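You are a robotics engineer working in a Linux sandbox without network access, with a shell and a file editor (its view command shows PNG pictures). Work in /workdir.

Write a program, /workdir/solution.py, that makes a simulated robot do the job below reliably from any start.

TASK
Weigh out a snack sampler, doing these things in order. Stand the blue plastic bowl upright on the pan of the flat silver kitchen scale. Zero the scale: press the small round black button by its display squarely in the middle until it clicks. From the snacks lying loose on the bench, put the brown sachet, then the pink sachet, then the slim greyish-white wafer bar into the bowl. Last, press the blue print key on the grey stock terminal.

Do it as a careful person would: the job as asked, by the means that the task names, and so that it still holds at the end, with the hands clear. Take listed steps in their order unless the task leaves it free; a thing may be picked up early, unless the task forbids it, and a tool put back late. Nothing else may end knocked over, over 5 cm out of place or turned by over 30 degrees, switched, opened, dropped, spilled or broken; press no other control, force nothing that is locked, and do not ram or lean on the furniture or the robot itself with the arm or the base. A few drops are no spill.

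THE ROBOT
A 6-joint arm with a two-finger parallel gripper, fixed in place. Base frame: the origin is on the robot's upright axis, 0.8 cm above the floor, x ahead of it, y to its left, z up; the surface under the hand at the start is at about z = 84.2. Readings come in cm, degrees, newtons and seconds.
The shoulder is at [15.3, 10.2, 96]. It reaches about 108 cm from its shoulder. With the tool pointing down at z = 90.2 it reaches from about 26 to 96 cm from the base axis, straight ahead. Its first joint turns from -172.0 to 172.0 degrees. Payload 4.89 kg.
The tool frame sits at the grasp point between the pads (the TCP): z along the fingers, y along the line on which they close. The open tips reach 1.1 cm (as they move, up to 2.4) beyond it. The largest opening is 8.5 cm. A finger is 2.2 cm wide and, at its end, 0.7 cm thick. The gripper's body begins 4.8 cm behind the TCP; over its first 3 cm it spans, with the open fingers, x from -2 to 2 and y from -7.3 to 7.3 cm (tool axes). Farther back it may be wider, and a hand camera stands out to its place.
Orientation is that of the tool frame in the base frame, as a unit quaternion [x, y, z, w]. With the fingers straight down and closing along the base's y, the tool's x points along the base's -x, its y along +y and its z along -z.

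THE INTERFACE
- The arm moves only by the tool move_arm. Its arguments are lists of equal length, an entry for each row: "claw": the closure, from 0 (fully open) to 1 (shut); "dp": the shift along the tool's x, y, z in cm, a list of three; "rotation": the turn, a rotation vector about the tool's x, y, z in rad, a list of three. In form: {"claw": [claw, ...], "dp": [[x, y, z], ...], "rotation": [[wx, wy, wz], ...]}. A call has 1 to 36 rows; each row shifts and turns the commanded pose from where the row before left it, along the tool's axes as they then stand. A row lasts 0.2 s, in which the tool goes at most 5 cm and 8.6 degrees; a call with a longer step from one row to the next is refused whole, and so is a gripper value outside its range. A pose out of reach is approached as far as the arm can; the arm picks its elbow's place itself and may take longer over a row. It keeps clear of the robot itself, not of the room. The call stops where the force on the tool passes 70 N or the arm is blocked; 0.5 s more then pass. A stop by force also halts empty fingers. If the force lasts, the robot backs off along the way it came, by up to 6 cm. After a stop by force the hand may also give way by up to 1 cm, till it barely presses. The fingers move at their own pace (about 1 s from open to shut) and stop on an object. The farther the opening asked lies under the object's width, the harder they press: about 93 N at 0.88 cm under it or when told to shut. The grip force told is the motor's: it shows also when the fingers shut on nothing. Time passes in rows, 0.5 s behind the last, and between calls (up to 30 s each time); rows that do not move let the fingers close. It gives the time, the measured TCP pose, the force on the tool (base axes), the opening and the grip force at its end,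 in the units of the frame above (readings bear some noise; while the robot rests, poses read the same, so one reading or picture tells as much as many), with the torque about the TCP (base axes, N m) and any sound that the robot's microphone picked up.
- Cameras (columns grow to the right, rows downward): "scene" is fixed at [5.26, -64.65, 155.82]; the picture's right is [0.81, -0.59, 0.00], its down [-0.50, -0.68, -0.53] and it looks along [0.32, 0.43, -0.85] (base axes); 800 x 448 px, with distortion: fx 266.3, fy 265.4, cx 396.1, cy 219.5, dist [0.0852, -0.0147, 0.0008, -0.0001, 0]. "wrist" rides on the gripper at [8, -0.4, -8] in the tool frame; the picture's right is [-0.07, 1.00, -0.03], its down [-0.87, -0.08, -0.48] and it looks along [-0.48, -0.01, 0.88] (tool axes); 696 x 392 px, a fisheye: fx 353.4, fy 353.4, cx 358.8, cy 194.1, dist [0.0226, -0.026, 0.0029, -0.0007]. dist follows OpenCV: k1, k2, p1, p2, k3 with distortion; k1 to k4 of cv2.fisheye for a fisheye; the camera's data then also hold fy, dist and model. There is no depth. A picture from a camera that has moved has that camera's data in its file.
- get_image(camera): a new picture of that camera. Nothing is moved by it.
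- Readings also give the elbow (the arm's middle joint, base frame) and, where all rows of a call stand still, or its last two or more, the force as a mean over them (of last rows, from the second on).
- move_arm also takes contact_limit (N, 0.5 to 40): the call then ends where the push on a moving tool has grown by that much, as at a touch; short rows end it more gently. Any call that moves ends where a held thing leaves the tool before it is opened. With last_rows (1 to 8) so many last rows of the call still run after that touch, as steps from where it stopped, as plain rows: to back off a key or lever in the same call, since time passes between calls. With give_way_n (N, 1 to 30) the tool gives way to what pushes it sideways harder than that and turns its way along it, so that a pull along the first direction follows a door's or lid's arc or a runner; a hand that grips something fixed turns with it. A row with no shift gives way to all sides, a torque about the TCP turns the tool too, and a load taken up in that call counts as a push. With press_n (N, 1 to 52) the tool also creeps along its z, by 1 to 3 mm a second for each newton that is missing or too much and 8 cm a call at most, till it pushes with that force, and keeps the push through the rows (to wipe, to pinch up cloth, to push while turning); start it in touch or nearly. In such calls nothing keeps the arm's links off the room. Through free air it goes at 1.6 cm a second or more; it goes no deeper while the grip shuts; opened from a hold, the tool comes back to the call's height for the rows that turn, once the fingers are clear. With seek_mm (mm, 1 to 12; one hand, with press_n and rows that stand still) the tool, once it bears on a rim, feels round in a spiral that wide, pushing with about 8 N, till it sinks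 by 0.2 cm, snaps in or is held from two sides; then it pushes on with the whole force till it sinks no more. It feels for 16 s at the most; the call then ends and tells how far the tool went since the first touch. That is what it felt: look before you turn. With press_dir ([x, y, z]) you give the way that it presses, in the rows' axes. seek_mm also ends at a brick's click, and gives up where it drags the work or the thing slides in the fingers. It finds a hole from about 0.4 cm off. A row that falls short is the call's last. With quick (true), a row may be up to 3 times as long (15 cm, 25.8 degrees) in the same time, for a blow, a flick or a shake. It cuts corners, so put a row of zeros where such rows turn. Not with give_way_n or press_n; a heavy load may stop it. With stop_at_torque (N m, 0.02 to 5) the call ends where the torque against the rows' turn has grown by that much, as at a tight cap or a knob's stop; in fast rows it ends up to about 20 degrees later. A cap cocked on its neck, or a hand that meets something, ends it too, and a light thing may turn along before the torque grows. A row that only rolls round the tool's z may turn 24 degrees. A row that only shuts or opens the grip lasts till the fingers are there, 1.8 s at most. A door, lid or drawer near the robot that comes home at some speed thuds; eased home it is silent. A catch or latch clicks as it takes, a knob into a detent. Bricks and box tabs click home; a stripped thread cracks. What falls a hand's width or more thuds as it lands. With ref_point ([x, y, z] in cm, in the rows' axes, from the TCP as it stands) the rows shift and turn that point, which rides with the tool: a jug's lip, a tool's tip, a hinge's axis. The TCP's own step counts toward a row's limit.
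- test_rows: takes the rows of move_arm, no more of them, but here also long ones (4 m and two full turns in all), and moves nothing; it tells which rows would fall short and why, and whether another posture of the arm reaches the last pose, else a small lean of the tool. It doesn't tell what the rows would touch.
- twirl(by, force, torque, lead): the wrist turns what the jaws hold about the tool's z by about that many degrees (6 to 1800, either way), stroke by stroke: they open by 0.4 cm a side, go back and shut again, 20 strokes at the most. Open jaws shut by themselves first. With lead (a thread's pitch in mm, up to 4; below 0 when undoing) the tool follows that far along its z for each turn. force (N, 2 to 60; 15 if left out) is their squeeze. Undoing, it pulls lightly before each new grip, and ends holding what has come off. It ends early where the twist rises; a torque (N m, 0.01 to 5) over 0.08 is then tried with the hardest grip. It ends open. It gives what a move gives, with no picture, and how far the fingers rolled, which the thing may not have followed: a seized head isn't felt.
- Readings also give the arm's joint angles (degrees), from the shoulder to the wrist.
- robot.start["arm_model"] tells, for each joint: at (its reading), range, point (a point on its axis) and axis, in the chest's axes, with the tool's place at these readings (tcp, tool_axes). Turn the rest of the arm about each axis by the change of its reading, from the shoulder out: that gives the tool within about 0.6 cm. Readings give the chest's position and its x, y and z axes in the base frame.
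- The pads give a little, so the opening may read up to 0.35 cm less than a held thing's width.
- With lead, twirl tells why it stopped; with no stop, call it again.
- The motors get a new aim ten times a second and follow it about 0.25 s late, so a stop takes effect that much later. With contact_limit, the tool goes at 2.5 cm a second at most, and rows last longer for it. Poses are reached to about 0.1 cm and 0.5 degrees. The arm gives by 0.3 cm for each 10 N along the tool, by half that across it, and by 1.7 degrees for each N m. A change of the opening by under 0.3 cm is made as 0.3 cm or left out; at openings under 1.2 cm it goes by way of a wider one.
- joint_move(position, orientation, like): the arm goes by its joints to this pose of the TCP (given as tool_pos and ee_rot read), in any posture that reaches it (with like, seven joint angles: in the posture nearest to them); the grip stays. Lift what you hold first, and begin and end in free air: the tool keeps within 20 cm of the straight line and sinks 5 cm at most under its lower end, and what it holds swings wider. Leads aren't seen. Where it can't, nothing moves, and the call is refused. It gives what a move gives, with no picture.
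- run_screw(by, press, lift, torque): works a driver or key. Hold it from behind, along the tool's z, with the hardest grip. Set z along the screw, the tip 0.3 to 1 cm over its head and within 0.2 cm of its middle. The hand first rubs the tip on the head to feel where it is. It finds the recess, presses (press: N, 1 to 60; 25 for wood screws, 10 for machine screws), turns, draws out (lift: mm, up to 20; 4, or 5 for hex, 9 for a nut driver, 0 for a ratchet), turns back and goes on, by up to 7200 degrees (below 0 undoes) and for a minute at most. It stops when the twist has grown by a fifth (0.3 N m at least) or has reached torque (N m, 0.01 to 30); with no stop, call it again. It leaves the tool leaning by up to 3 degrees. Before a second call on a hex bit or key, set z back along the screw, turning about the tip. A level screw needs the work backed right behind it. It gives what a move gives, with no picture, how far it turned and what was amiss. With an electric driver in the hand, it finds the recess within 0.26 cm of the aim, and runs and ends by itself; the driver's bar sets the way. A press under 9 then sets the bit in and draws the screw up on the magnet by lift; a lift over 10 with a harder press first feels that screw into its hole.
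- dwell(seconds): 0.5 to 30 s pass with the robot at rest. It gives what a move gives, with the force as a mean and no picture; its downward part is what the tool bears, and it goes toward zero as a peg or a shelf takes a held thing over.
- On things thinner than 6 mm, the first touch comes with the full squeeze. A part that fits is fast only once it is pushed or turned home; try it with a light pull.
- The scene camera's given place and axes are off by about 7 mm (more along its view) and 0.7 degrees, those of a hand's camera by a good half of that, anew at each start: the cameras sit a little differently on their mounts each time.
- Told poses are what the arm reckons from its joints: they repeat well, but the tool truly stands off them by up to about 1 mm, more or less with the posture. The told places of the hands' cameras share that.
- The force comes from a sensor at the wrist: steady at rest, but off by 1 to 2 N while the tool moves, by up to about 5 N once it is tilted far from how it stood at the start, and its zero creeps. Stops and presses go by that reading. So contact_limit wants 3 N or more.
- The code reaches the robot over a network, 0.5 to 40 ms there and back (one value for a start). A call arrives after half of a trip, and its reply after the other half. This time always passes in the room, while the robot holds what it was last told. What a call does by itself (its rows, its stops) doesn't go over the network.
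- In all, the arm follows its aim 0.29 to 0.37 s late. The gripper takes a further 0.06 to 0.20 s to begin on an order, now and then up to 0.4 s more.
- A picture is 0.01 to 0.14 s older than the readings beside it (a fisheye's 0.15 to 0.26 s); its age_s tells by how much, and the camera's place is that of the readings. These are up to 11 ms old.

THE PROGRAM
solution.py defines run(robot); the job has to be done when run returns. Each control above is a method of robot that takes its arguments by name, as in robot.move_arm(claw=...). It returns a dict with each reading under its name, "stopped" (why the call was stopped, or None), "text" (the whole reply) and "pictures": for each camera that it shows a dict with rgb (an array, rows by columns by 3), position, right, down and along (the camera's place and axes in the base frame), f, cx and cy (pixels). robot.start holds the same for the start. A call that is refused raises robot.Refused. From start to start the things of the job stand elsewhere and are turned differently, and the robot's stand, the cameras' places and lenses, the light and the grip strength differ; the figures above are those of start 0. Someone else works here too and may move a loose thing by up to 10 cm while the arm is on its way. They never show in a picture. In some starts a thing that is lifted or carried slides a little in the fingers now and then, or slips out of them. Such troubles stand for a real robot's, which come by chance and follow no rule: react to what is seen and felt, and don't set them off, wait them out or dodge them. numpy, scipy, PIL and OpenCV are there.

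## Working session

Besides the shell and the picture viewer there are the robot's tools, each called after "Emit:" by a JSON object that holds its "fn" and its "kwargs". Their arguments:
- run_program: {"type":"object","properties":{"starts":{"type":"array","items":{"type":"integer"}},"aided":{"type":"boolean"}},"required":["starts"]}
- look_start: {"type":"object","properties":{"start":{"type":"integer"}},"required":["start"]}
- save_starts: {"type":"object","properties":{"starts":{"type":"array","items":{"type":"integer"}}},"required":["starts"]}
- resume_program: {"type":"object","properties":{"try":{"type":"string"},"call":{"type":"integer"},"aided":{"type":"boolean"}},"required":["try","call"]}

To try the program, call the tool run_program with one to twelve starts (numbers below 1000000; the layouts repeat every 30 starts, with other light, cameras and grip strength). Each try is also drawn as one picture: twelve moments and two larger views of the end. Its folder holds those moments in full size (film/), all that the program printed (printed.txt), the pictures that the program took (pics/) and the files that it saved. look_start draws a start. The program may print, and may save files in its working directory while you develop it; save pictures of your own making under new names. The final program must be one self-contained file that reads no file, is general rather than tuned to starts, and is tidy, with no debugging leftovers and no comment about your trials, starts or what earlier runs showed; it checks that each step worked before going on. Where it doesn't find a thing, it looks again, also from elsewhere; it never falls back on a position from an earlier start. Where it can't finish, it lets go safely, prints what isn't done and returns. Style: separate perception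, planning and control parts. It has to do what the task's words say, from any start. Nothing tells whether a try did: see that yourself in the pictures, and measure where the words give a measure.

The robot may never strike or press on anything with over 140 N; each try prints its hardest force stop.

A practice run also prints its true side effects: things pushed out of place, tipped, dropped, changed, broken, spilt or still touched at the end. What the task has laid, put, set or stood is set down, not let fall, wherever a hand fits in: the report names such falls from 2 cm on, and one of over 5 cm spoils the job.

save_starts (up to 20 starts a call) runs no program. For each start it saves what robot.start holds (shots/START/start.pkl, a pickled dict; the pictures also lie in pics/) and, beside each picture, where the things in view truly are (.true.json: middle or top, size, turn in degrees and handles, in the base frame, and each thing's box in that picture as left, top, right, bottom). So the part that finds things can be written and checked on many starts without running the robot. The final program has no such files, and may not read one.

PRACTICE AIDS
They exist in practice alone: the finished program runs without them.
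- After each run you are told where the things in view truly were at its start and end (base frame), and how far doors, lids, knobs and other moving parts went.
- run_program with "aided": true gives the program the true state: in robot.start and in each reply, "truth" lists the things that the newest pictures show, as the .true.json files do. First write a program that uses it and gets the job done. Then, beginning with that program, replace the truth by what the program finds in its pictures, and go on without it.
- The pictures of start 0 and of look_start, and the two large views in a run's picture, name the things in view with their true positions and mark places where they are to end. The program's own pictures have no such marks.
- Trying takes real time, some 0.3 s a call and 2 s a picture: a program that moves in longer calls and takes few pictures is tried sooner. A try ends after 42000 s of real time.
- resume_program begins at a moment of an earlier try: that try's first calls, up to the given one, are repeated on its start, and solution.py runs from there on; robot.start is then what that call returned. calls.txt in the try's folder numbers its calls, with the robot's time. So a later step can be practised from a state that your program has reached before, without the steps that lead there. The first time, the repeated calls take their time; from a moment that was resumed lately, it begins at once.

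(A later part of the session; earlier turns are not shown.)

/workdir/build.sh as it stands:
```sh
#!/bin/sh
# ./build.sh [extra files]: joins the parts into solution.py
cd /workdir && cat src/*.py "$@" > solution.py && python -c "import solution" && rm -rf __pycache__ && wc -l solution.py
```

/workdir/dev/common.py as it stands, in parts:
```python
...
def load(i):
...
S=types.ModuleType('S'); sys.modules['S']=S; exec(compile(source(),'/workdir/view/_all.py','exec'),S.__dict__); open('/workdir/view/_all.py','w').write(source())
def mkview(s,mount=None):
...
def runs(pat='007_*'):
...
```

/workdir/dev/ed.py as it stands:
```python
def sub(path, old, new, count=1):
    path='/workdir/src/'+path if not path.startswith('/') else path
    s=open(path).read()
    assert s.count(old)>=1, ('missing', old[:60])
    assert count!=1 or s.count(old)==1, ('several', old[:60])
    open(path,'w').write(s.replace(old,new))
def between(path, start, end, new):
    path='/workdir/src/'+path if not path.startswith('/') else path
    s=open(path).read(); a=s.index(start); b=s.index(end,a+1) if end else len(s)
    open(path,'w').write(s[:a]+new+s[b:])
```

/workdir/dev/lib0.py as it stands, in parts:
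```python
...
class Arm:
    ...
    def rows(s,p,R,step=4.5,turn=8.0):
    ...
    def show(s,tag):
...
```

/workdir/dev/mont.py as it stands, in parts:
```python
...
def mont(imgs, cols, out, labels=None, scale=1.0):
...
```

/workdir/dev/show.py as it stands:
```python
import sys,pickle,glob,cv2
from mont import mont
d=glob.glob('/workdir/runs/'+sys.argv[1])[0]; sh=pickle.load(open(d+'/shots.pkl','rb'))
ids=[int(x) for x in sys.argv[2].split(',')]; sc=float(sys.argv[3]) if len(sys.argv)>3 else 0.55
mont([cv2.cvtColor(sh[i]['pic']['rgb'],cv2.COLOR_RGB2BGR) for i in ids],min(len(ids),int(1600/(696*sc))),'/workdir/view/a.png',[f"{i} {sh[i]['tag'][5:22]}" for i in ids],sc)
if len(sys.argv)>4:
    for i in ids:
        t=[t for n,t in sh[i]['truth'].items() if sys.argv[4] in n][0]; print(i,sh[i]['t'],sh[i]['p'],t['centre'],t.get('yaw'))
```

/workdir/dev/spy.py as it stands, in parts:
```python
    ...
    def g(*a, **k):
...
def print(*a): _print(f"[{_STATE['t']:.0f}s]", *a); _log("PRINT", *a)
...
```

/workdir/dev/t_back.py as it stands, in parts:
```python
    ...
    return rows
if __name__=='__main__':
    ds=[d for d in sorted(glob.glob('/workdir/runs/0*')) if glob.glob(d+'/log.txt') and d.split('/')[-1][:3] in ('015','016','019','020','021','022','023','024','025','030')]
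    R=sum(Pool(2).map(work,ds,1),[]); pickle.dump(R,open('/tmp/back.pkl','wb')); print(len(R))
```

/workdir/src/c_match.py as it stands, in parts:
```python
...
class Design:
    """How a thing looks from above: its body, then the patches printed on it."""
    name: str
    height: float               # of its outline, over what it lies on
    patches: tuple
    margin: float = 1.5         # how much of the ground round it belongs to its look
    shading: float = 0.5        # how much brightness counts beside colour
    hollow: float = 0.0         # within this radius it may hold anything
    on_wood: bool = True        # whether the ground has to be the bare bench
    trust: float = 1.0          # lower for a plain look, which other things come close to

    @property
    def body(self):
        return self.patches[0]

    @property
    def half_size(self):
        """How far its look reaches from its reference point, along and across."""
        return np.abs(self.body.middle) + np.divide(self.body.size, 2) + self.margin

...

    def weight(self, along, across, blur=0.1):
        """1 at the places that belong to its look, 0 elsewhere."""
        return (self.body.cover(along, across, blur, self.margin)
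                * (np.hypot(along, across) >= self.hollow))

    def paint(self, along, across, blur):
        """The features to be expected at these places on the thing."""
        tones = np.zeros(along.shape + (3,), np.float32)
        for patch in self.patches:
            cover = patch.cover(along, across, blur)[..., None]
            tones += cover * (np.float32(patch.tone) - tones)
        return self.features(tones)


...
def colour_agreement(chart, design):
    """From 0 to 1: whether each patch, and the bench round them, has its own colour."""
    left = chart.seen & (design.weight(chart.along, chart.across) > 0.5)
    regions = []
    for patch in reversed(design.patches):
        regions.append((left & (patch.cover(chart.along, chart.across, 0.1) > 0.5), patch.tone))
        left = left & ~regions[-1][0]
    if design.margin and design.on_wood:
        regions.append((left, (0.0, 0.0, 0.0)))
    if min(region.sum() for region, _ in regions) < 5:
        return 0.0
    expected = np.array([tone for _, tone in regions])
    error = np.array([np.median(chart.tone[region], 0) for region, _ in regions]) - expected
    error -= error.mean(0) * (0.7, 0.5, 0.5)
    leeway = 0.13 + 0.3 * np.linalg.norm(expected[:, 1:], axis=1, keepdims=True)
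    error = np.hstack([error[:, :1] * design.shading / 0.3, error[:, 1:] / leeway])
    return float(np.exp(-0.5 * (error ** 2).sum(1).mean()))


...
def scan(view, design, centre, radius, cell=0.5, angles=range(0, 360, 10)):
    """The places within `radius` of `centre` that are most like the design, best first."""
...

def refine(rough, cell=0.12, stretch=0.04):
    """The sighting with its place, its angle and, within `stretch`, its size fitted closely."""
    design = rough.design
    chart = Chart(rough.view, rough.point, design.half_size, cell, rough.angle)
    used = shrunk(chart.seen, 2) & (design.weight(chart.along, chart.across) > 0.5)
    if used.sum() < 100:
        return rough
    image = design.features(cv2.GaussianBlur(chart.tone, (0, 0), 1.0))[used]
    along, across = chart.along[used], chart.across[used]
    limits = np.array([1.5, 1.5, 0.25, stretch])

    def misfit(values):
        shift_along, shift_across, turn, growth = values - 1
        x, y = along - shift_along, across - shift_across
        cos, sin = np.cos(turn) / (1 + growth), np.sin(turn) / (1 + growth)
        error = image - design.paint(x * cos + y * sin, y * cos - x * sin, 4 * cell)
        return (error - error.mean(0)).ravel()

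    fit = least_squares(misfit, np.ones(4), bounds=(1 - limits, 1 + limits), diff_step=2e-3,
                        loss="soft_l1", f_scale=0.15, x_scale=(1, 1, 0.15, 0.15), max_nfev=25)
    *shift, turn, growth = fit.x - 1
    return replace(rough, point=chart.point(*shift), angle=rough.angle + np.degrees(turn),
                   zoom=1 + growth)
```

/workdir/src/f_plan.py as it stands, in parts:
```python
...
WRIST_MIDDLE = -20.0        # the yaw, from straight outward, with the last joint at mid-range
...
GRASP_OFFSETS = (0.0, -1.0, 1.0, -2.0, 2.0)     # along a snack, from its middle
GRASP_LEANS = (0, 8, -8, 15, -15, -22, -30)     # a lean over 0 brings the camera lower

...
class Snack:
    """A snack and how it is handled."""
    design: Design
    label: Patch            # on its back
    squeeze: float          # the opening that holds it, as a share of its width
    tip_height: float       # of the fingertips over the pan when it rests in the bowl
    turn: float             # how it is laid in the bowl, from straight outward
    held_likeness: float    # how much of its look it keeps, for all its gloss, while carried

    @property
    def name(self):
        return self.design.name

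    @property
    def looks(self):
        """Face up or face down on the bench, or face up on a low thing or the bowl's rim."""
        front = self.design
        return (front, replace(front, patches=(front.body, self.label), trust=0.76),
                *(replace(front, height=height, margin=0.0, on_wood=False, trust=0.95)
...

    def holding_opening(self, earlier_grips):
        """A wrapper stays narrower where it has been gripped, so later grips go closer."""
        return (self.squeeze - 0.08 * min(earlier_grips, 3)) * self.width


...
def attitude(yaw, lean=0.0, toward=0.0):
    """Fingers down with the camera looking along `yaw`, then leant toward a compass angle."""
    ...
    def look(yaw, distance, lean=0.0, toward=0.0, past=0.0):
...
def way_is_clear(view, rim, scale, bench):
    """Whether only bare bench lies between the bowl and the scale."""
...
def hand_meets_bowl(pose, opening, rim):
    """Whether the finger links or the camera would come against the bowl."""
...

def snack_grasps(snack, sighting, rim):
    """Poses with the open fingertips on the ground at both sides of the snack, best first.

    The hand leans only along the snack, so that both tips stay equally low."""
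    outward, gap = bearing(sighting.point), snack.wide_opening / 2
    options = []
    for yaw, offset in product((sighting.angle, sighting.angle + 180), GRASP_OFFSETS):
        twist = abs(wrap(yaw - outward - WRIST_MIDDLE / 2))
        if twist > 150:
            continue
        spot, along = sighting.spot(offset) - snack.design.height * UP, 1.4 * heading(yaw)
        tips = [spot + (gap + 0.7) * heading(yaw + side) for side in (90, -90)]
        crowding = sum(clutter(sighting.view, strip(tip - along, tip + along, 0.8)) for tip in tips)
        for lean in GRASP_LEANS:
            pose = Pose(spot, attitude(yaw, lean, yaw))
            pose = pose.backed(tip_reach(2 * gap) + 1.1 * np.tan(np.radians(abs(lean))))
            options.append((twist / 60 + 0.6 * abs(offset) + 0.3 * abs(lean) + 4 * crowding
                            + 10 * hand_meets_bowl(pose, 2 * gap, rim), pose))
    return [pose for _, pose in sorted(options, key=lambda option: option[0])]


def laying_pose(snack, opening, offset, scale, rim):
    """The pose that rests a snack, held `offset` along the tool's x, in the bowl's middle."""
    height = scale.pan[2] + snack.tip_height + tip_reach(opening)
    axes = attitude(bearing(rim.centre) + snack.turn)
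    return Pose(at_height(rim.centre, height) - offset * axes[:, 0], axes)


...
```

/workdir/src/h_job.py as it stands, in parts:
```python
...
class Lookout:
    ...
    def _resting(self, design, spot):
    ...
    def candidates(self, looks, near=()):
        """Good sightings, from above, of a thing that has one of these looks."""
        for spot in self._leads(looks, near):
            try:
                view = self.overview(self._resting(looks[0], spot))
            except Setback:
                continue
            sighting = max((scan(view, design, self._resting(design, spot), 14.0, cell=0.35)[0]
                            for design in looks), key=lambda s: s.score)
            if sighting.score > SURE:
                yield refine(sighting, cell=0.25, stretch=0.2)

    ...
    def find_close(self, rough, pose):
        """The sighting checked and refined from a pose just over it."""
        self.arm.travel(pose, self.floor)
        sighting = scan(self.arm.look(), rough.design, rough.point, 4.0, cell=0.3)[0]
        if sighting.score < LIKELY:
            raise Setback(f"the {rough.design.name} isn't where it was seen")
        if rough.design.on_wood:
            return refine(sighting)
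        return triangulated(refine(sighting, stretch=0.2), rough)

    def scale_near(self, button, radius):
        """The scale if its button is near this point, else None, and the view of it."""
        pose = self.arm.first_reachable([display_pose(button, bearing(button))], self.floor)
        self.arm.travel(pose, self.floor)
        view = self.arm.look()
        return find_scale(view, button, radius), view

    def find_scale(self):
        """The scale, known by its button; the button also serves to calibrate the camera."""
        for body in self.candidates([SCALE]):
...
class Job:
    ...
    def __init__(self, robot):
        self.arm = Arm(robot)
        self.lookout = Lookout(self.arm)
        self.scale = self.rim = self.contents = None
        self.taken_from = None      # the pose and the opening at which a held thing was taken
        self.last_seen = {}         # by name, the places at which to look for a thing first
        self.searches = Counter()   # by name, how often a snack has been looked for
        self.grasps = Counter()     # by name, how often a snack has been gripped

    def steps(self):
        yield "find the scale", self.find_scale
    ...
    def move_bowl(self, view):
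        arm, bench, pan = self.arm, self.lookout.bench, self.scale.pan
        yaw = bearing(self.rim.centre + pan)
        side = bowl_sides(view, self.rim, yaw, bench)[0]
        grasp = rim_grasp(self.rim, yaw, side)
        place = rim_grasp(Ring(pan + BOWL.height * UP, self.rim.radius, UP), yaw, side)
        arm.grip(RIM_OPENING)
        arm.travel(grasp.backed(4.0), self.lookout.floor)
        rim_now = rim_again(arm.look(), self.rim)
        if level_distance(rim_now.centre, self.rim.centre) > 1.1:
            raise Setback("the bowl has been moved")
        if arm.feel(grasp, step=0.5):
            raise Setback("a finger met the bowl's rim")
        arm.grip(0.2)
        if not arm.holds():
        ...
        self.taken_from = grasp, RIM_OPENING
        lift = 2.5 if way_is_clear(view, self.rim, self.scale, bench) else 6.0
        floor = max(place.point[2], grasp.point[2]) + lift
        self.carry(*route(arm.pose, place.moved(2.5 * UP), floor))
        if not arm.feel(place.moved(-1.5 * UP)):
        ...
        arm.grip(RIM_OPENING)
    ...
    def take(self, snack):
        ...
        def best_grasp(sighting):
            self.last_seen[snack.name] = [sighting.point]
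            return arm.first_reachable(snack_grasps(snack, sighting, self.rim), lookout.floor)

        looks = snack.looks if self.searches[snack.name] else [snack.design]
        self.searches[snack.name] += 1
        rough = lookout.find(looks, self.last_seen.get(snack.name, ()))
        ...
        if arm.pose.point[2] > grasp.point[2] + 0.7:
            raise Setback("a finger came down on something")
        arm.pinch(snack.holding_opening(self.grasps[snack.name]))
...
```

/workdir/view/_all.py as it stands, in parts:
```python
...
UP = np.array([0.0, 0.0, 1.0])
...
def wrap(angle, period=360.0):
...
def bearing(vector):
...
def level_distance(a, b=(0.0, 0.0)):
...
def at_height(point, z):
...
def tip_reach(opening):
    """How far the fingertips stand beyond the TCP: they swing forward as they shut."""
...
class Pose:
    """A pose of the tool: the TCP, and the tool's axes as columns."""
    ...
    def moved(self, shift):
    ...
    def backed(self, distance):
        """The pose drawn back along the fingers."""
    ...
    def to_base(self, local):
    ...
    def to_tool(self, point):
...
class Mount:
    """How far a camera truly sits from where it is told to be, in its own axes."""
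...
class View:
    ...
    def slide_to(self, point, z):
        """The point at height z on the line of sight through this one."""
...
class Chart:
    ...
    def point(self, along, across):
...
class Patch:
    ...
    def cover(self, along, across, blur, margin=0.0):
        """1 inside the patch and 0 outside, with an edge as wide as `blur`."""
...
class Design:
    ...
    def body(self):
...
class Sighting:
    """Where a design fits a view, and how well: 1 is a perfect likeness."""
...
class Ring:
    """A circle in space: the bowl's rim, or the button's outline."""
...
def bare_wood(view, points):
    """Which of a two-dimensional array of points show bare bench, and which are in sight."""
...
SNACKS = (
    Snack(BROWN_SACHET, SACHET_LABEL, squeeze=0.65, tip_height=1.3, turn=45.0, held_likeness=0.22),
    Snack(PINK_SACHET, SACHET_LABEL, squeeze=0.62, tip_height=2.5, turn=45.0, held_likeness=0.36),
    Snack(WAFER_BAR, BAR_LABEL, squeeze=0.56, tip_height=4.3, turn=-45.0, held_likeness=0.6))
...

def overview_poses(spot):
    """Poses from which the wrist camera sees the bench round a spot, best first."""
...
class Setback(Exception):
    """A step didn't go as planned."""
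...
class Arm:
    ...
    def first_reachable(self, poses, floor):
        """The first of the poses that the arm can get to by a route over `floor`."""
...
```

```bash
cd /workdir/dev && cat > /tmp/e5.py <<'EOF'
from ed import *
sub('f_plan.py', '''GRASP_LEANS =''', '''GRASP_SHIFTS = (0.0, -0.3, 0.3, -0.5, 0.5)      # across it, as a share of half the opening
GRASP_LEANS =''')
between('f_plan.py', 'def snack_grasps(', 'def laying_pose(', '''def crowding_beside(sighting, along, across):
    """The share of a fingertip's place by a snack that is taken up by some other thing."""
    x, y = np.meshgrid(along + np.linspace(-1.4, 1.4, 20), across + np.linspace(-0.4, 0.4, 9))
    ground = sighting.spot(x[..., None], y[..., None]) - sighting.design.height * UP
    wood, seen = bare_wood(sighting.view, ground)
    return float(np.mean(seen & ~wood & (sighting.design.body.cover(x, y, 0.1) < 0.5)))


def snack_grasps(snack, sighting, rim):
    """Poses with the open fingertips on the ground at both sides of the snack, best first.

    The hand leans only along the snack, so that both tips stay equally low."""
    outward, gap = bearing(sighting.point), snack.wide_opening / 2
    options = []
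    for offset, shift in product(GRASP_OFFSETS, np.multiply(GRASP_SHIFTS, gap)):
        spot = sighting.spot(offset, shift) - snack.design.height * UP
        cost = 0.6 * abs(offset) + 0.9 * abs(shift) + 4 * sum(
            crowding_beside(sighting, offset, shift + side * (gap + 0.7)) for side in (-1, 1))
        for yaw, lean in product((sighting.angle, sighting.angle + 180), GRASP_LEANS):
            twist = abs(wrap(yaw - outward - WRIST_MIDDLE / 2))
            if twist <= 150:
                pose = Pose(spot, attitude(yaw, lean, yaw))
                pose = pose.backed(tip_reach(2 * gap) + 1.1 * np.tan(np.radians(abs(lean))))
                options.append((cost + twist / 60 + 0.3 * abs(lean)
                                + 10 * hand_meets_bowl(pose, 2 * gap, rim), pose))
    return [pose for _, pose in sorted(options, key=lambda option: option[0])]


''')
sub('h_job.py', '''        self.grasps = Counter()     # by name, how often a snack has been gripped
''', '''        self.grasps = Counter()     # by name, how often a snack has been gripped
        self.blocked = []           # the places at which the fingers didn't get down
''')
sub('h_job.py', '''            return arm.first_reachable(snack_grasps(snack, sighting, self.rim), lookout.floor)
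''', '''            poses = [pose for pose in snack_grasps(snack, sighting, self.rim)
                     if all(level_distance(pose.point, place) > 0.7 for place in self.blocked)]
            return arm.first_reachable(poses, lookout.floor)
''')
sub('h_job.py', '''            raise Setback("a finger came down on something")''', '''            self.blocked.append(grasp.point)
            raise Setback("a finger came down on something")''')
sub('h_job.py', 'lift = 2.5 if way_is_clear(view, self.rim, self.scale, bench) else 6.0', 'lift = 3.5 if way_is_clear(view, self.rim, self.scale, bench) else 6.5')
sub('h_job.py', 'place.moved(2.5 * UP), floor', 'place.moved(3.5 * UP), floor')
EOF
PYTHONPATH=. python /tmp/e5.py && cd .. && awk 'length>100{print FILENAME": "FNR": "length}' src/*.py; ./build.sh dev/spy.py dev/drop.py; cd dev; cat > t_shift.py <<'EOF'
from common import *
import time
for pat in ('028_*','027_*','030_start161','030_start155'):
  for i,sh in runs(pat):
    log=open(glob.glob(f'/workdir/runs/{pat[:3]}_start{i}/log.txt')[0]).read(); out=[]
    pan=np.array([float(x) for x in log.split(' pan[')[-1].split(']')[0].split()]); rim=S.Ring(pan+[0,0,6.1],7.4,S.UP)
    for k,s in enumerate(sh):
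        if 'find_close<take' not in s['tag']: continue
        L=[l for l in log.splitlines() if f' #{k} ' in l]; sn=[x for x in S.SNACKS if x.name in L[0]][0]
        if 'refine' not in L[1]: continue
        p=np.array([float(x) for x in L[1].split('[')[1].split(']')[0].split()]); a=float(L[1].split('] a')[1].split()[0])
        st=S.Sighting(sn.design,mkview(s,S.Mount(*s['mount'])),p,a,1.0); t=time.time(); g=S.snack_grasps(sn,st,rim)[0]; t=time.time()-t
        out.append('%.1f,%.1f'%tuple(abs(g.to_tool(p)[:2])))
    print(i,*out,end=' | ')
print(t)
EOF
python t_shift.py
```

```text
1447 solution.py
128 0.0,0.0 0.0,0.0 0.0,0.0 | 132 0.0,0.0 0.0,0.0 0.0,0.0 | 136 0.0,0.0 0.0,0.0 0.0,0.0 | 140 0.0,0.0 0.0,0.0 0.0,0.0 | 141 0.0,2.1 0.0,0.0 0.0,0.0 | 142 0.0,0.0 0.0,0.0 0.0,0.0 | 143 0.0,0.0 0.0,0.0 0.0,0.0 | 144 0.0,0.0 0.0,0.0 0.0,0.0 | 147 0.0,0.0 0.0,0.0 0.0,0.0 | 150 0.0,0.0 0.0,0.0 0.0,0.0 | 151 0.0,0.0 0.0,0.0 0.0,0.0 | 152 0.0,0.0 0.0,0.0 0.0,0.0 | 129 0.0,0.0 0.0,0.0 0.0,0.0 | 131 0.0,0.0 0.0,0.0 0.0,0.0 | 133 0.0,0.0 0.0,0.0 0.0,0.0 | 134 0.0,0.0 0.0,0.0 0.0,0.0 | 135 0.0,0.0 0.0,0.0 0.0,0.0 | 136 0.0,0.0 0.0,0.0 0.0,0.0 | 137 0.0,0.0 0.0,0.0 0.0,0.0 | 138 0.0,0.0 0.0,0.0 0.0,0.0 | 139 0.0,0.0 0.0,0.0 1.0,0.0 | 147 0.0,0.0 0.0,0.0 0.0,0.0 | 148 0.0,0.0 0.0,0.0 0.0,0.0 | 149 0.0,0.0 0.0,0.0 0.0,0.0 | 161 0.0,0.0 0.0,2.1 0.0,2.1 0.0,2.1 0.0,2.1 | 155 2.0,0.0 0.0,0.0 2.0,0.0 0.0,0.0 0.0,0.0 0.0,0.0 | 0.021428585052490234
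```

```bash
cd /workdir/dev && cat > /tmp/e6.py <<'EOF'
from ed import *
sub('f_plan.py', 'def snack_grasps(snack, sighting, rim):', 'def snack_grasps(snack, sighting, rim, blocked):')
sub('f_plan.py', '''    The hand leans only along the snack, so that both tips stay equally low."""
    outward, gap = bearing(sighting.point), snack.wide_opening / 2
    options = []
    for offset, shift in product(GRASP_OFFSETS, np.multiply(GRASP_SHIFTS, gap)):
''', '''    The hand leans only along the snack, so that both tips stay equally low. Once its way
    down has been blocked, it may also shift sideways, with a tip on the wrapper's edge."""
    outward, gap = bearing(sighting.point), snack.wide_opening / 2
    hemmed_in = any(level_distance(sighting.point, place) < 5.0 for place in blocked)
    shifts, options = np.multiply(GRASP_SHIFTS, gap) if hemmed_in else [0.0], []
    for offset, shift in product(GRASP_OFFSETS, shifts):
''')
sub('f_plan.py', '''    return [pose for _, pose in sorted(options, key=lambda option: option[0])]
''', '''    return [pose for _, pose in sorted(options, key=lambda option: option[0])
            if all(level_distance(pose.point, place) > 0.7 for place in blocked)]
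''')
between('h_job.py', '            poses = [pose for pose in snack_grasps', '\n        looks = snack.looks', '''            return arm.first_reachable(snack_grasps(snack, sighting, self.rim, self.blocked),
                                       lookout.floor)
''')
EOF
PYTHONPATH=. python /tmp/e6.py && cd .. && awk 'length>100{print FILENAME": "FNR": "length}' src/*.py; ./build.sh dev/spy.py dev/drop.py; cd dev; python - <<'EOF'
import pickle
sh=pickle.load(open('../runs/028_start141/shots.pkl','rb')); k=[k for k,s in enumerate(sh) if 'find_close<take' in s['tag']][0]
import os; os.system(f'python show.py 028_start141 {k-1},{k},{k+1} 0.6')
EOF
```

```text
1449 solution.py
```

View /workdir/view/a.png

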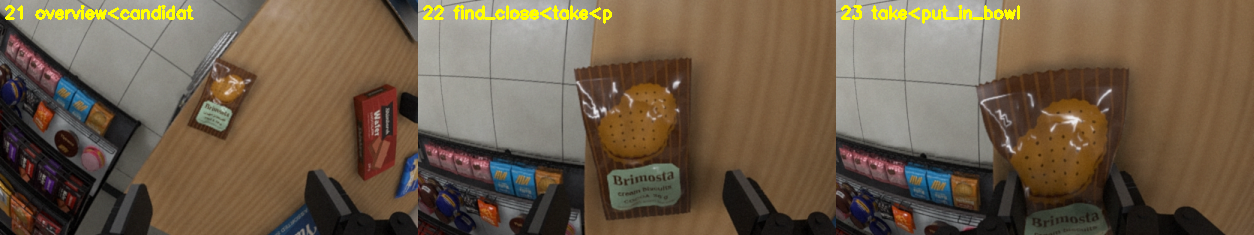

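Emit:
{"fn": "run_program", "kwargs": {"starts": [161,155], "aided": true}}

```text
start 161: the program ran to its end; ended at 389 s after 304 calls; force stops 0; side effects: none; picture: runs/031_start161/film.png
truly, at the start (base frame, cm): plastic bowl middle [47.0, -16.9, 88.1], turned -149.0 degrees; kitchen scale pan top [30.7, -43.7, 86.9], turned -139.0 degrees; kitchen scale tare button middle [19.7, -39.5, 87.0], slid to -0.0 (shut 0.0, open 0.2); cocoa biscuit sachet middle [9.1, -44.1, 85.9], turned -12.0 degrees; sugar cracker sachet middle [71.4, -12.9, 85.9], turned 130.0 degrees; coconut wafer bar middle [55.6, -6.8, 86.0], turned -124.0 degrees; print key middle [67.4, -54.9, 89.4], slid to -0.0 (shut 0.0, open 0.3); kitchen scale middle [29.5, -42.3, 86.0], turned -139.0 degrees; checked cloth middle [57.7, -44.3, 87.1], its own corners [[62.9, -53.5, 85.3], [51.4, -52.3, 85.4], [49.9, -34.1, 85.3], [68.9, -46.7, 89.5]], 36% lying open; scanner trigger middle [39.4, -67.4, 88.4], slid to -0.0 (shut 0.0, open 0.4); barcode scanner middle [38.4, -65.6, 88.4], turned -174.0 degrees; save key middle [71.1, -51.8, 89.4], slid to -0.0 (shut 0.0, open 0.3); plus key middle [71.8, -56.4, 89.4], slid to -0.0 (shut 0.0, open 0.3); clear key middle [74.7, -48.6, 89.4], slid to -0.0 (shut 0.0, open 0.3)
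truly, at the end (base frame, cm): plastic bowl middle [30.8, -43.7, 89.9], turned -144.0 degrees; kitchen scale pan top [30.7, -43.7, 86.9], turned -139.0 degrees; kitchen scale tare button middle [19.7, -39.4, 87.0], slid to -0.0 (shut 0.0, open 0.2); cocoa biscuit sachet middle [30.8, -43.2, 89.0]; sugar cracker sachet middle [38.9, -36.6, 86.7]; coconut wafer bar middle [55.6, -6.8, 86.0], turned -124.0 degrees; print key middle [67.4, -54.9, 89.4], slid to -0.0 (shut 0.0, open 0.3); kitchen scale middle [29.5, -42.3, 86.0], turned -139.0 degrees; checked cloth middle [57.7, -44.3, 87.1], its own corners [[62.9, -53.5, 85.3], [51.4, -52.3, 85.4], [49.9, -34.1, 85.3], [68.9, -46.7, 89.5]], 36% lying open; scanner trigger middle [39.4, -67.4, 88.4], slid to -0.0 (shut 0.0, open 0.4); barcode scanner middle [38.4, -65.6, 88.4], turned -174.0 degrees; save key middle [71.1, -51.8, 89.4], slid to -0.0 (shut 0.0, open 0.3); clear key middle [74.7, -48.6, 89.4], slid to -0.0 (shut 0.0, open 0.3); plus key middle [71.8, -56.4, 89.4], slid to -0.0 (shut 0.0, open 0.3); vanilla wafer box middle [76.0, -29.1, 86.7], turned -136.0 degrees; minus key middle [75.6, -53.2, 89.4], slid to -0.0 (shut 0.0, open 0.3)
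truly, parts that move: kitchen scale tare button slides from 0 (shut) to 2 (open) mm: -0 at the start, -0 to 2 on the way, -0 at the end; print key slides from 0 (shut) to 3 (open) mm: -0 at the start, -0 to -0 on the way, -0 at the end; scanner trigger slides from 0 (shut) to 4 (open) mm: -0 at the start, -0 to -0 on the way, -0 at the end; save key slides from 0 (shut) to 3 (open) mm: -0 at the start, -0 to -0 on the way, -0 at the end; plus key slides from 0 (shut) to 3 (open) mm: -0 at the start, -0 to -0 on the way, -0 at the end; clear key slides from 0 (shut) to 3 (open) mm: -0 at the start, -0 to -0 on the way, -0 at the end; top bench drawer slides from 0 (shut) to 495 (open) mm: 0 at the start, 0 to 0 on the way, 0 at the end; minus key slides from 0 (shut) to 3 (open) mm: -0 at the start, -0 to -0 on the way, -0 at the end
[67s] DROP 0 at 4.0 before the goal
[74s] Setback while trying to stand the bowl on the scale: the bowl didn't touch the pan
[178s] DROP 1 at 15.2 before the goal
[187s] Setback while trying to put the brown sachet into the bowl: it is no longer seen or felt between the fingers
[212s] Setback while trying to put the brown sachet into the bowl: a finger came down on something
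[227s] Setback while trying to put the brown sachet into the bowl: a finger came down on something
[301s] DROP 2 at 10.5 before the goal
[309s] Setback while trying to put the pink sachet into the bowl: it is no longer seen or felt between the fingers
[336s] Setback while trying to put the pink sachet into the bowl: the pink sachet isn't where it was seen
[353s] Setback while trying to put the pink sachet into the bowl: the pink sachet isn't where it was seen
[370s] Setback while trying to put the pink sachet into the bowl: the pink sachet isn't where it was seen
[386s] Setback while trying to put the pink sachet into the bowl: the pink sachet isn't where it was seen
[389s] Not done: put the pink sachet into the bowl; put the wafer bar into the bowl; press the print key

start 155: the program ran to its end; ended at 699 s after 680 calls; force stops 0; side effects: s cocoa was dropped, not set down; cocoa biscuit sachet was let fall 7 cm into its place; picture: runs/031_start155/film.png
truly, at the start (base frame, cm): plastic bowl middle [42.9, -21.4, 87.6], turned -24.0 degrees; kitchen scale pan top [36.3, -42.1, 86.3], turned -132.0 degrees; kitchen scale tare button middle [24.9, -39.3, 86.4], slid to -0.0 (shut 0.0, open 0.2); cocoa biscuit sachet middle [16.0, -49.8, 85.3], turned 69.0 degrees; sugar cracker sachet middle [92.0, 5.4, 85.3], turned 31.0 degrees; coconut wafer bar middle [53.9, -4.0, 85.4], turned 31.0 degrees; print key middle [73.6, -48.5, 88.8], slid to -0.0 (shut 0.0, open 0.3); vanilla wafer box middle [79.4, -17.1, 86.1], turned -141.0 degrees
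truly, at the end (base frame, cm): plastic bowl middle [36.5, -42.0, 89.4], turned -16.0 degrees; kitchen scale pan top [36.3, -42.1, 86.3], turned -132.0 degrees; cocoa biscuit sachet middle [33.7, -43.1, 90.0]; coconut wafer bar middle [53.9, -4.0, 85.4], turned 31.0 degrees; print key middle [73.6, -48.5, 88.8], slid to -0.0 (shut 0.0, open 0.3); scanner trigger middle [44.1, -65.6, 87.8], slid to -0.0 (shut 0.0, open 0.4); barcode scanner middle [42.5, -64.3, 87.8], turned -153.0 degrees; kitchen scale middle [35.0, -40.9, 85.4], turned -132.0 degrees; chocolate wafer box middle [23.9, -79.8, 86.1], turned -133.0 degrees; large vanilla wafer pack middle [44.4, -90.0, 85.6], turned -93.0 degrees; checked cloth middle [62.6, -39.2, 86.5], its own corners [[69.0, -47.7, 84.8], [57.4, -48.0, 84.9], [53.5, -30.2, 84.8], [74.1, -40.2, 88.9]], 36% lying open; plus key middle [78.1, -49.4, 88.8], slid to -0.0 (shut 0.0, open 0.3); save key middle [76.8, -44.9, 88.8], slid to -0.0 (shut 0.0, open 0.3); terminal mode slider middle [81.5, -53.3, 89.2], slid to 0.0 (shut 0.0, open 1.6); cheese cracker sachet middle [18.1, -93.9, 94.2], turned -133.0 degrees
truly, parts that move: kitchen scale tare button slides from 0 (shut) to 2 (open) mm: -0 at the start, -0 to 2 on the way, -0 at the end; print key slides from 0 (shut) to 3 (open) mm: -0 at the start, -0 to -0 on the way, -0 at the end; scanner trigger slides from 0 (shut) to 4 (open) mm: -0 at the start, -0 to -0 on the way, -0 at the end; top bench drawer slides from 0 (shut) to 495 (open) mm: 0 at the start, 0 to 0 on the way, 0 at the end; save key slides from 0 (shut) to 3 (open) mm: -0 at the start, -0 to -0 on the way, -0 at the end; clear key slides from 0 (shut) to 3 (open) mm: -0 at the start, -0 to -0 on the way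, -0 at the end; plus key slides from 0 (shut) to 3 (open) mm: -0 at the start, -0 to -0 on the way, -0 at the end; minus key slides from 0 (shut) to 3 (open) mm: -0 at the start, -0 to -0 on the way, -0 at the end
[65s] DROP 0 at 13.2 before the goal
[72s] Setback while trying to stand the bowl on the scale: the bowl didn't touch the pan
[173s] DROP 1 at 3.5 before the goal
[181s] Setback while trying to put the brown sachet into the bowl: it is no longer seen or felt between the fingers
[225s] DROP 2 at 49.2 before the goal
[235s] Setback while trying to put the pink sachet into the bowl: it is no longer seen or felt between the fingers
[352s] Setback while trying to put the pink sachet into the bowl: the pink sachet wasn't found
[461s] Setback while trying to put the pink sachet into the bowl: the pink sachet wasn't found
[582s] Setback while trying to put the pink sachet into the bowl: the pink sachet wasn't found
[696s] Setback while trying to put the pink sachet into the bowl: the pink sachet wasn't found
[699s] Not done: put the pink sachet into the bowl; put the wafer bar into the bowl; press the print key
```

```bash
cd /workdir/dev && grep "scan pink\|PRINT\|refine" ../runs/031_start161/log.txt | awk '$1>309 && $1<340' | cut -c1-90; echo; grep "scan pink" ../runs/031_start155/log.txt | awk '$1>235' | sed 's/.*\(#[0-9]*\).*(\(S[0-9]\)\[ *\([-0-9]*\)[.0-9]* *\([-0-9]*\)[.0-9]* *\([0-9]*\)[^]]*\] a[0-9]* s\([0-9.]*\) z1.00.*/\6 \1 \2 \3 \4 \5/' | sort -r | uniq | head -14 | tr '\n' ';'; python - <<'EOF'
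import pickle,cv2,numpy as np
from mont import mont
ims=[];lab=[]
sh=pickle.load(open('../runs/031_start161/shots.pkl','rb')); k=[k for k,s in enumerate(sh) if 'find_close<take' in s['tag'] and s['t']>310][0]
for i in (k-1,k): ims.append(cv2.cvtColor(sh[i]['pic']['rgb'],cv2.COLOR_RGB2BGR)); lab.append(f'161 {i}')
sh=pickle.load(open('../runs/031_start155/shots.pkl','rb')); c=np.array(sh[-1]['truth']['sugar cracker sachet']['centre']); print(c)
ks=sorted((k for k,s in enumerate(sh) if 240<s['t']<350 and s['cam']=='wrist'),key=lambda k:np.linalg.norm(sh[k]['p'][:2]-c[:2]))[:2]
for i in ks: ims.append(cv2.cvtColor(sh[i]['pic']['rgb'],cv2.COLOR_RGB2BGR)); lab.append(f'155 {i}')
mont(ims,2,'../view/a.png',lab,0.9)
EOF
```

```text
 326.3 #50  scan pink sachet (S4[ 39.16 -36.77  86.01] a160 s0.16 z1.00, S4[ 25.86 -41.67 
 326.3 #50  scan pink sachet (S2[ 22.36 -42.02  86.01] a130 s0.14 z1.00, S2[ 31.11 -32.57 
 326.3 #50  scan pink sachet (S4[ 26.56 -41.67  88.21] a350 s0.23 z1.00, S4[ 38.46 -36.42 
 326.3 #50  scan pink sachet (S4[ 25.86 -39.92  91.51] a340 s0.30 z1.00, S4[ 37.41 -36.07 
 329.1 #51  scan pink sachet (S4[ 39.22 -36.69  86.01] a160 s0.44 z1.00, S4[ 49.02 -38.09 
 329.1 #51  scan pink sachet (S2[ 40.62 -40.89  86.01] a240 s0.22 z1.00, S2[ 52.52 -40.19 
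 329.1 #51  scan pink sachet (S4[ 38.87 -36.34  88.21] a160 s0.61 z1.00, S4[ 27.67 -40.19 
 329.1 #51  scan pink sachet (S4[ 37.12 -36.34  91.51] a130 s0.31 z1.00, S4[ 28.37 -38.79 
 329.1 #51  refine S4[ 38.67 -36.36  88.21] a160 s0.61 z0.94
 336.1 #52  scan pink sachet (S4[ 39.87 -36.66  88.21] a160 s0.22 z1.00)
 336.1 #52  PRINT Setback while trying to put the pink sachet into the bowl: the pink sach

0.45 #89 S4 30 -42 90;0.44 #93 S4 29 -42 90;0.44 #64 S4 29 -42 90;0.43 #109 S4 29 -42 90;0.42 #36 S4 29 -42 90;0.41 #42 S4 73 -8 85;0.40 #98 S4 72 -8 85;0.40 #70 S4 72 -8 85;0.40 #53 S4 -17 -66 90;0.40 #109 S4 72 -8 85;0.39 #93 S4 29 -43 87;0.39 #64 S4 29 -43 87;0.39 #42 S4 72 -8 87;0.39 #109 S4 72 -7 87;[72.4 -8.3 87.4]
```

View /workdir/view/a.png

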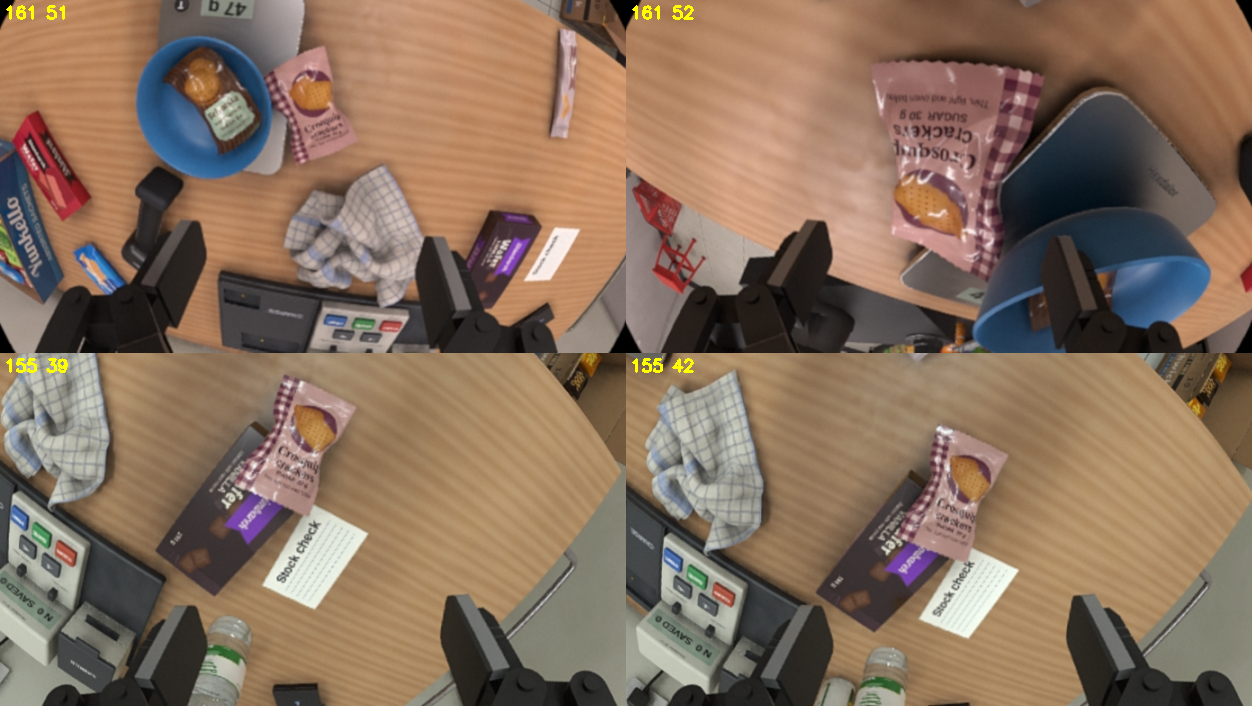

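```bash
cd /workdir/dev && cp -r ../src /tmp/src_before_waist && cat > /tmp/e7.py <<'EOF'
from ed import *
sub('c_match.py', '''    trust: float = 1.0          # lower for a plain look, which other things come close to
''', '''    trust: float = 1.0          # lower for a plain look, which other things come close to
    waist: float = 0.0          # the share by which a grip has left its middle narrower
''')
sub('c_match.py', '''    def weight(self, along, across, blur=0.1):
        """1 at the places that belong to its look, 0 elsewhere."""
        return (self.body.cover(along, across, blur, self.margin)
''', '''    def cover(self, patch, along, across, blur=0.1, margin=0.0):
        narrowing = 1 - self.waist * np.exp(-(along / 3.2) ** 2)
        return patch.cover(along, across / narrowing, blur, margin)

    def weight(self, along, across, blur=0.1):
        """1 at the places that belong to its look, 0 elsewhere."""
        return (self.cover(self.body, along, across, blur, self.margin)
''')
sub('c_match.py', 'cover = patch.cover(along, across, blur)[..., None]', 'cover = self.cover(patch, along, across, blur)[..., None]')
sub('c_match.py', '(patch.cover(chart.along, chart.across, 0.1) > 0.5)', '(design.cover(patch, chart.along, chart.across) > 0.5)')
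EOF
PYTHONPATH=. python /tmp/e7.py && cat > t_waist.py <<'EOF'
from common import *
from dataclasses import replace
from multiprocessing import Pool
import re
cv2.setNumThreads(1)
NAMES=['cocoa biscuit sachet','sugar cracker sachet','coconut wafer bar']
def variants(sn):
    V={}
    f=sn.design; b=replace(f,patches=(f.body,sn.label))
    for w in (0,0.22,0.32):
        V[f'front {w}']=replace(f,waist=w); V[f'back {w}']=replace(b,waist=w)
        V[f'low {w}']=replace(f,waist=w,height=2.6,margin=0,on_wood=False)
        V[f'lowm {w}']=replace(f,waist=w,height=2.6,margin=0.8,on_wood=False)
        V[f'rim {w}']=replace(f,waist=w,height=6.5,margin=0,on_wood=False)
    return V
def work(d):
    sh=pickle.load(open(d+'/shots.pkl','rb')); rows=[]; seen=[]
    drops={int(m[2])-1:float(m[1]) for m in re.finditer(r'([\d.]+) #\d+ +PRINT DROP (\d)',open(d+'/log.txt').read())}
    for k,s in enumerate(sh):
        T=s['truth']; js=[j for j in range(3) if drops.get(j,1e9)<s['t']]
        if s['cam']!='wrist' or 'overview' not in s['tag'] or 'take' not in s['tag'] or 'kitchen scale pan' not in T or not js: continue
        j=js[-1]; n=NAMES[j]; sn=S.SNACKS[j]
        if n not in T: continue
        key=np.concatenate([s['p'],T[n]['centre']])
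        if any(np.linalg.norm(key-q)<5 for q in seen): continue
        seen.append(key)
        pan=T['kitchen scale pan']['top']; z0=pan[2]-1.8; v=mkview(s,S.Mount(*s['mount']) if 'mount' in s else None); spot=v.tool.to_base((-3.5,0,27)); true=np.array(T[n]['centre'])
        if S.level_distance(true,pan)<3: continue
        r={}
        for name,dsg in variants(sn).items():
            F=S.scan(v,dsg,S.at_height(spot,z0+dsg.height),14.,cell=0.35)
            r[name]=(max([f.score for f in F if S.level_distance(f.point,true)<3]+[0]),max([f.score for f in F if S.level_distance(f.point,true)>5]+[0]))
        rows.append((d.split('/')[-1],k,j,S.level_distance(spot,true),true[2]-z0,r))
    return rows
if __name__=='__main__':
    ds=[d for d in sorted(glob.glob('/workdir/runs/0*')) if glob.glob(d+'/log.txt') and 'DROP' in open(d+'/log.txt').read()]
    R=sum(Pool(2).map(work,ds,1),[]); pickle.dump(R,open('/tmp/waist.pkl','wb')); print(len(R))
    names=sorted(R[0][5]); print(' '*22,*[n.replace(' 0','').rjust(7) for n in names])
    for j in range(3):
        done=set()
        for r in sorted(R,key=lambda r:r[3]):
            if r[2]==j and r[3]<9 and (r[0],round(r[4],1)) not in done:
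                done.add((r[0],round(r[4],1))); print(f'{r[0]:13}{r[1]:3} {j} {r[4]:.1f}',*[f'{r[5][n][0]*100:7.0f}' for n in names])
        print('false max'.ljust(22),*[f'{max(r[5][n][1] for r in R if r[2]==j)*100:7.0f}' for n in names])
EOF
time python t_waist.py
```

```text
120
                          back back.22 back.32   front front.22 front.32     low  low.22  low.32    lowm lowm.22 lowm.32     rim  rim.22  rim.32
021_start117  30 0 2.2      24      30      28      33      35      37      29      34      43      32      31      38      13      14      16
030_start161  28 0 0.9      67      59      52      73      70      66      65      68      61      70      71      64      13      45      47
031_start161  32 0 1.0      65      56      50      74      68      64      63      66      63      68      67      64       0      42      40
false max                   43      35      31      31      27      27      38      33      30      32      28      27      39      39      38
030_start164  55 1 1.7      52      53      50       0       6       6       0       0       0       6       0       0       0       0       0
031_start155  42 1 2.9      25      26      23      40      42      40      44      52      51      38      47      47      29      35      39
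031_start161  51 1 1.6       0       0       0      46      43      40      67      61      55      46      51      49      31      44      48
021_start116  42 1 7.3       0       0       0       0       0       0      56      51      46      36      36      33      49      52      52
021_start115  37 1 1.4      34      34      35      64      61      58      58      58      54      61      68      68      35      51      55
030_start155  42 1 3.3      16       0       0      42      46      40      60      57      54      44      43      46      32      40      45
false max                   48      42      39      20      17      17      42      27      27      21      20      21      46      36      31
030_start155  57 2 0.7      66      64      62      78      80      78      68      70      68      77      79      77      37      44      44
021_start115  50 2 0.7      61      60      58      65      66      66      49      50      45      58      60      59      34      29      28
false max                   47      42      40      35      32      30      32      30      28      29      28      29      35      35      34
real	1m27.531s
user	2m46.309s
sys	0m0.675s
```

```bash
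cd /workdir/dev && cat > /tmp/e8.py <<'EOF'
from ed import *
between('f_plan.py', '''    @property
    def looks(self):''', '''    @property
    def width(self):''', '')
sub('f_plan.py', '''    def holding_opening(self, earlier_grips):''', '''    def looks(self, gripped):
        """Face up or face down on the bench, or face up on a low thing.

        Once it has been gripped it has a waist, and may have fallen on the bowl's rim."""
        front = replace(self.design, waist=0.25 if gripped else 0.0)
        back = replace(front, patches=(front.body, self.label), trust=0.9 if gripped else 0.76)
        low = replace(front, height=2.8, margin=0.0, on_wood=False, trust=0.95)
        return [front, back, low] + ([replace(low, height=6.5)] if gripped else [])

    def holding_opening(self, earlier_grips):''')
sub('h_job.py', '''        looks = snack.looks if self.searches[snack.name] else [snack.design]
''', '''        looks = snack.looks(self.grasps[snack.name] > 0)
        if not self.searches[snack.name]:
            looks = looks[:1]
''')
sub('h_job.py', '''        sighting = scan(self.arm.look(), rough.design, rough.point, 4.0, cell=0.3)[0]
''', '''        view = self.arm.look()
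        spots = [rough.view.slide_to(rough.point, rough.point[2] + rise)
                 for rise in ((0.0,) if rough.design.on_wood else (-1.2, 0.0, 1.2))]
        sighting = likeliest(scan(view, rough.design, spot, 4.0, cell=0.3)[0] for spot in spots)
''')
sub('h_job.py', '''            sighting = max((scan(view, design, self._resting(design, spot), 14.0, cell=0.35)[0]
                            for design in looks), key=lambda s: s.score)
''', '''            sighting = likeliest(scan(view, design, self._resting(design, spot), 14.0, cell=0.35)[0]
                                 for design in looks)
''')
sub('c_match.py', '''def refine(rough''', '''def likeliest(sightings):
    return max(sightings, key=lambda sighting: sighting.score)


def refine(rough''')
EOF
PYTHONPATH=. python /tmp/e8.py && cd .. && awk 'length>100{print FILENAME": "FNR": "length}' src/*.py; ./build.sh dev/spy.py dev/drop.py
```

```text
1464 solution.py
```

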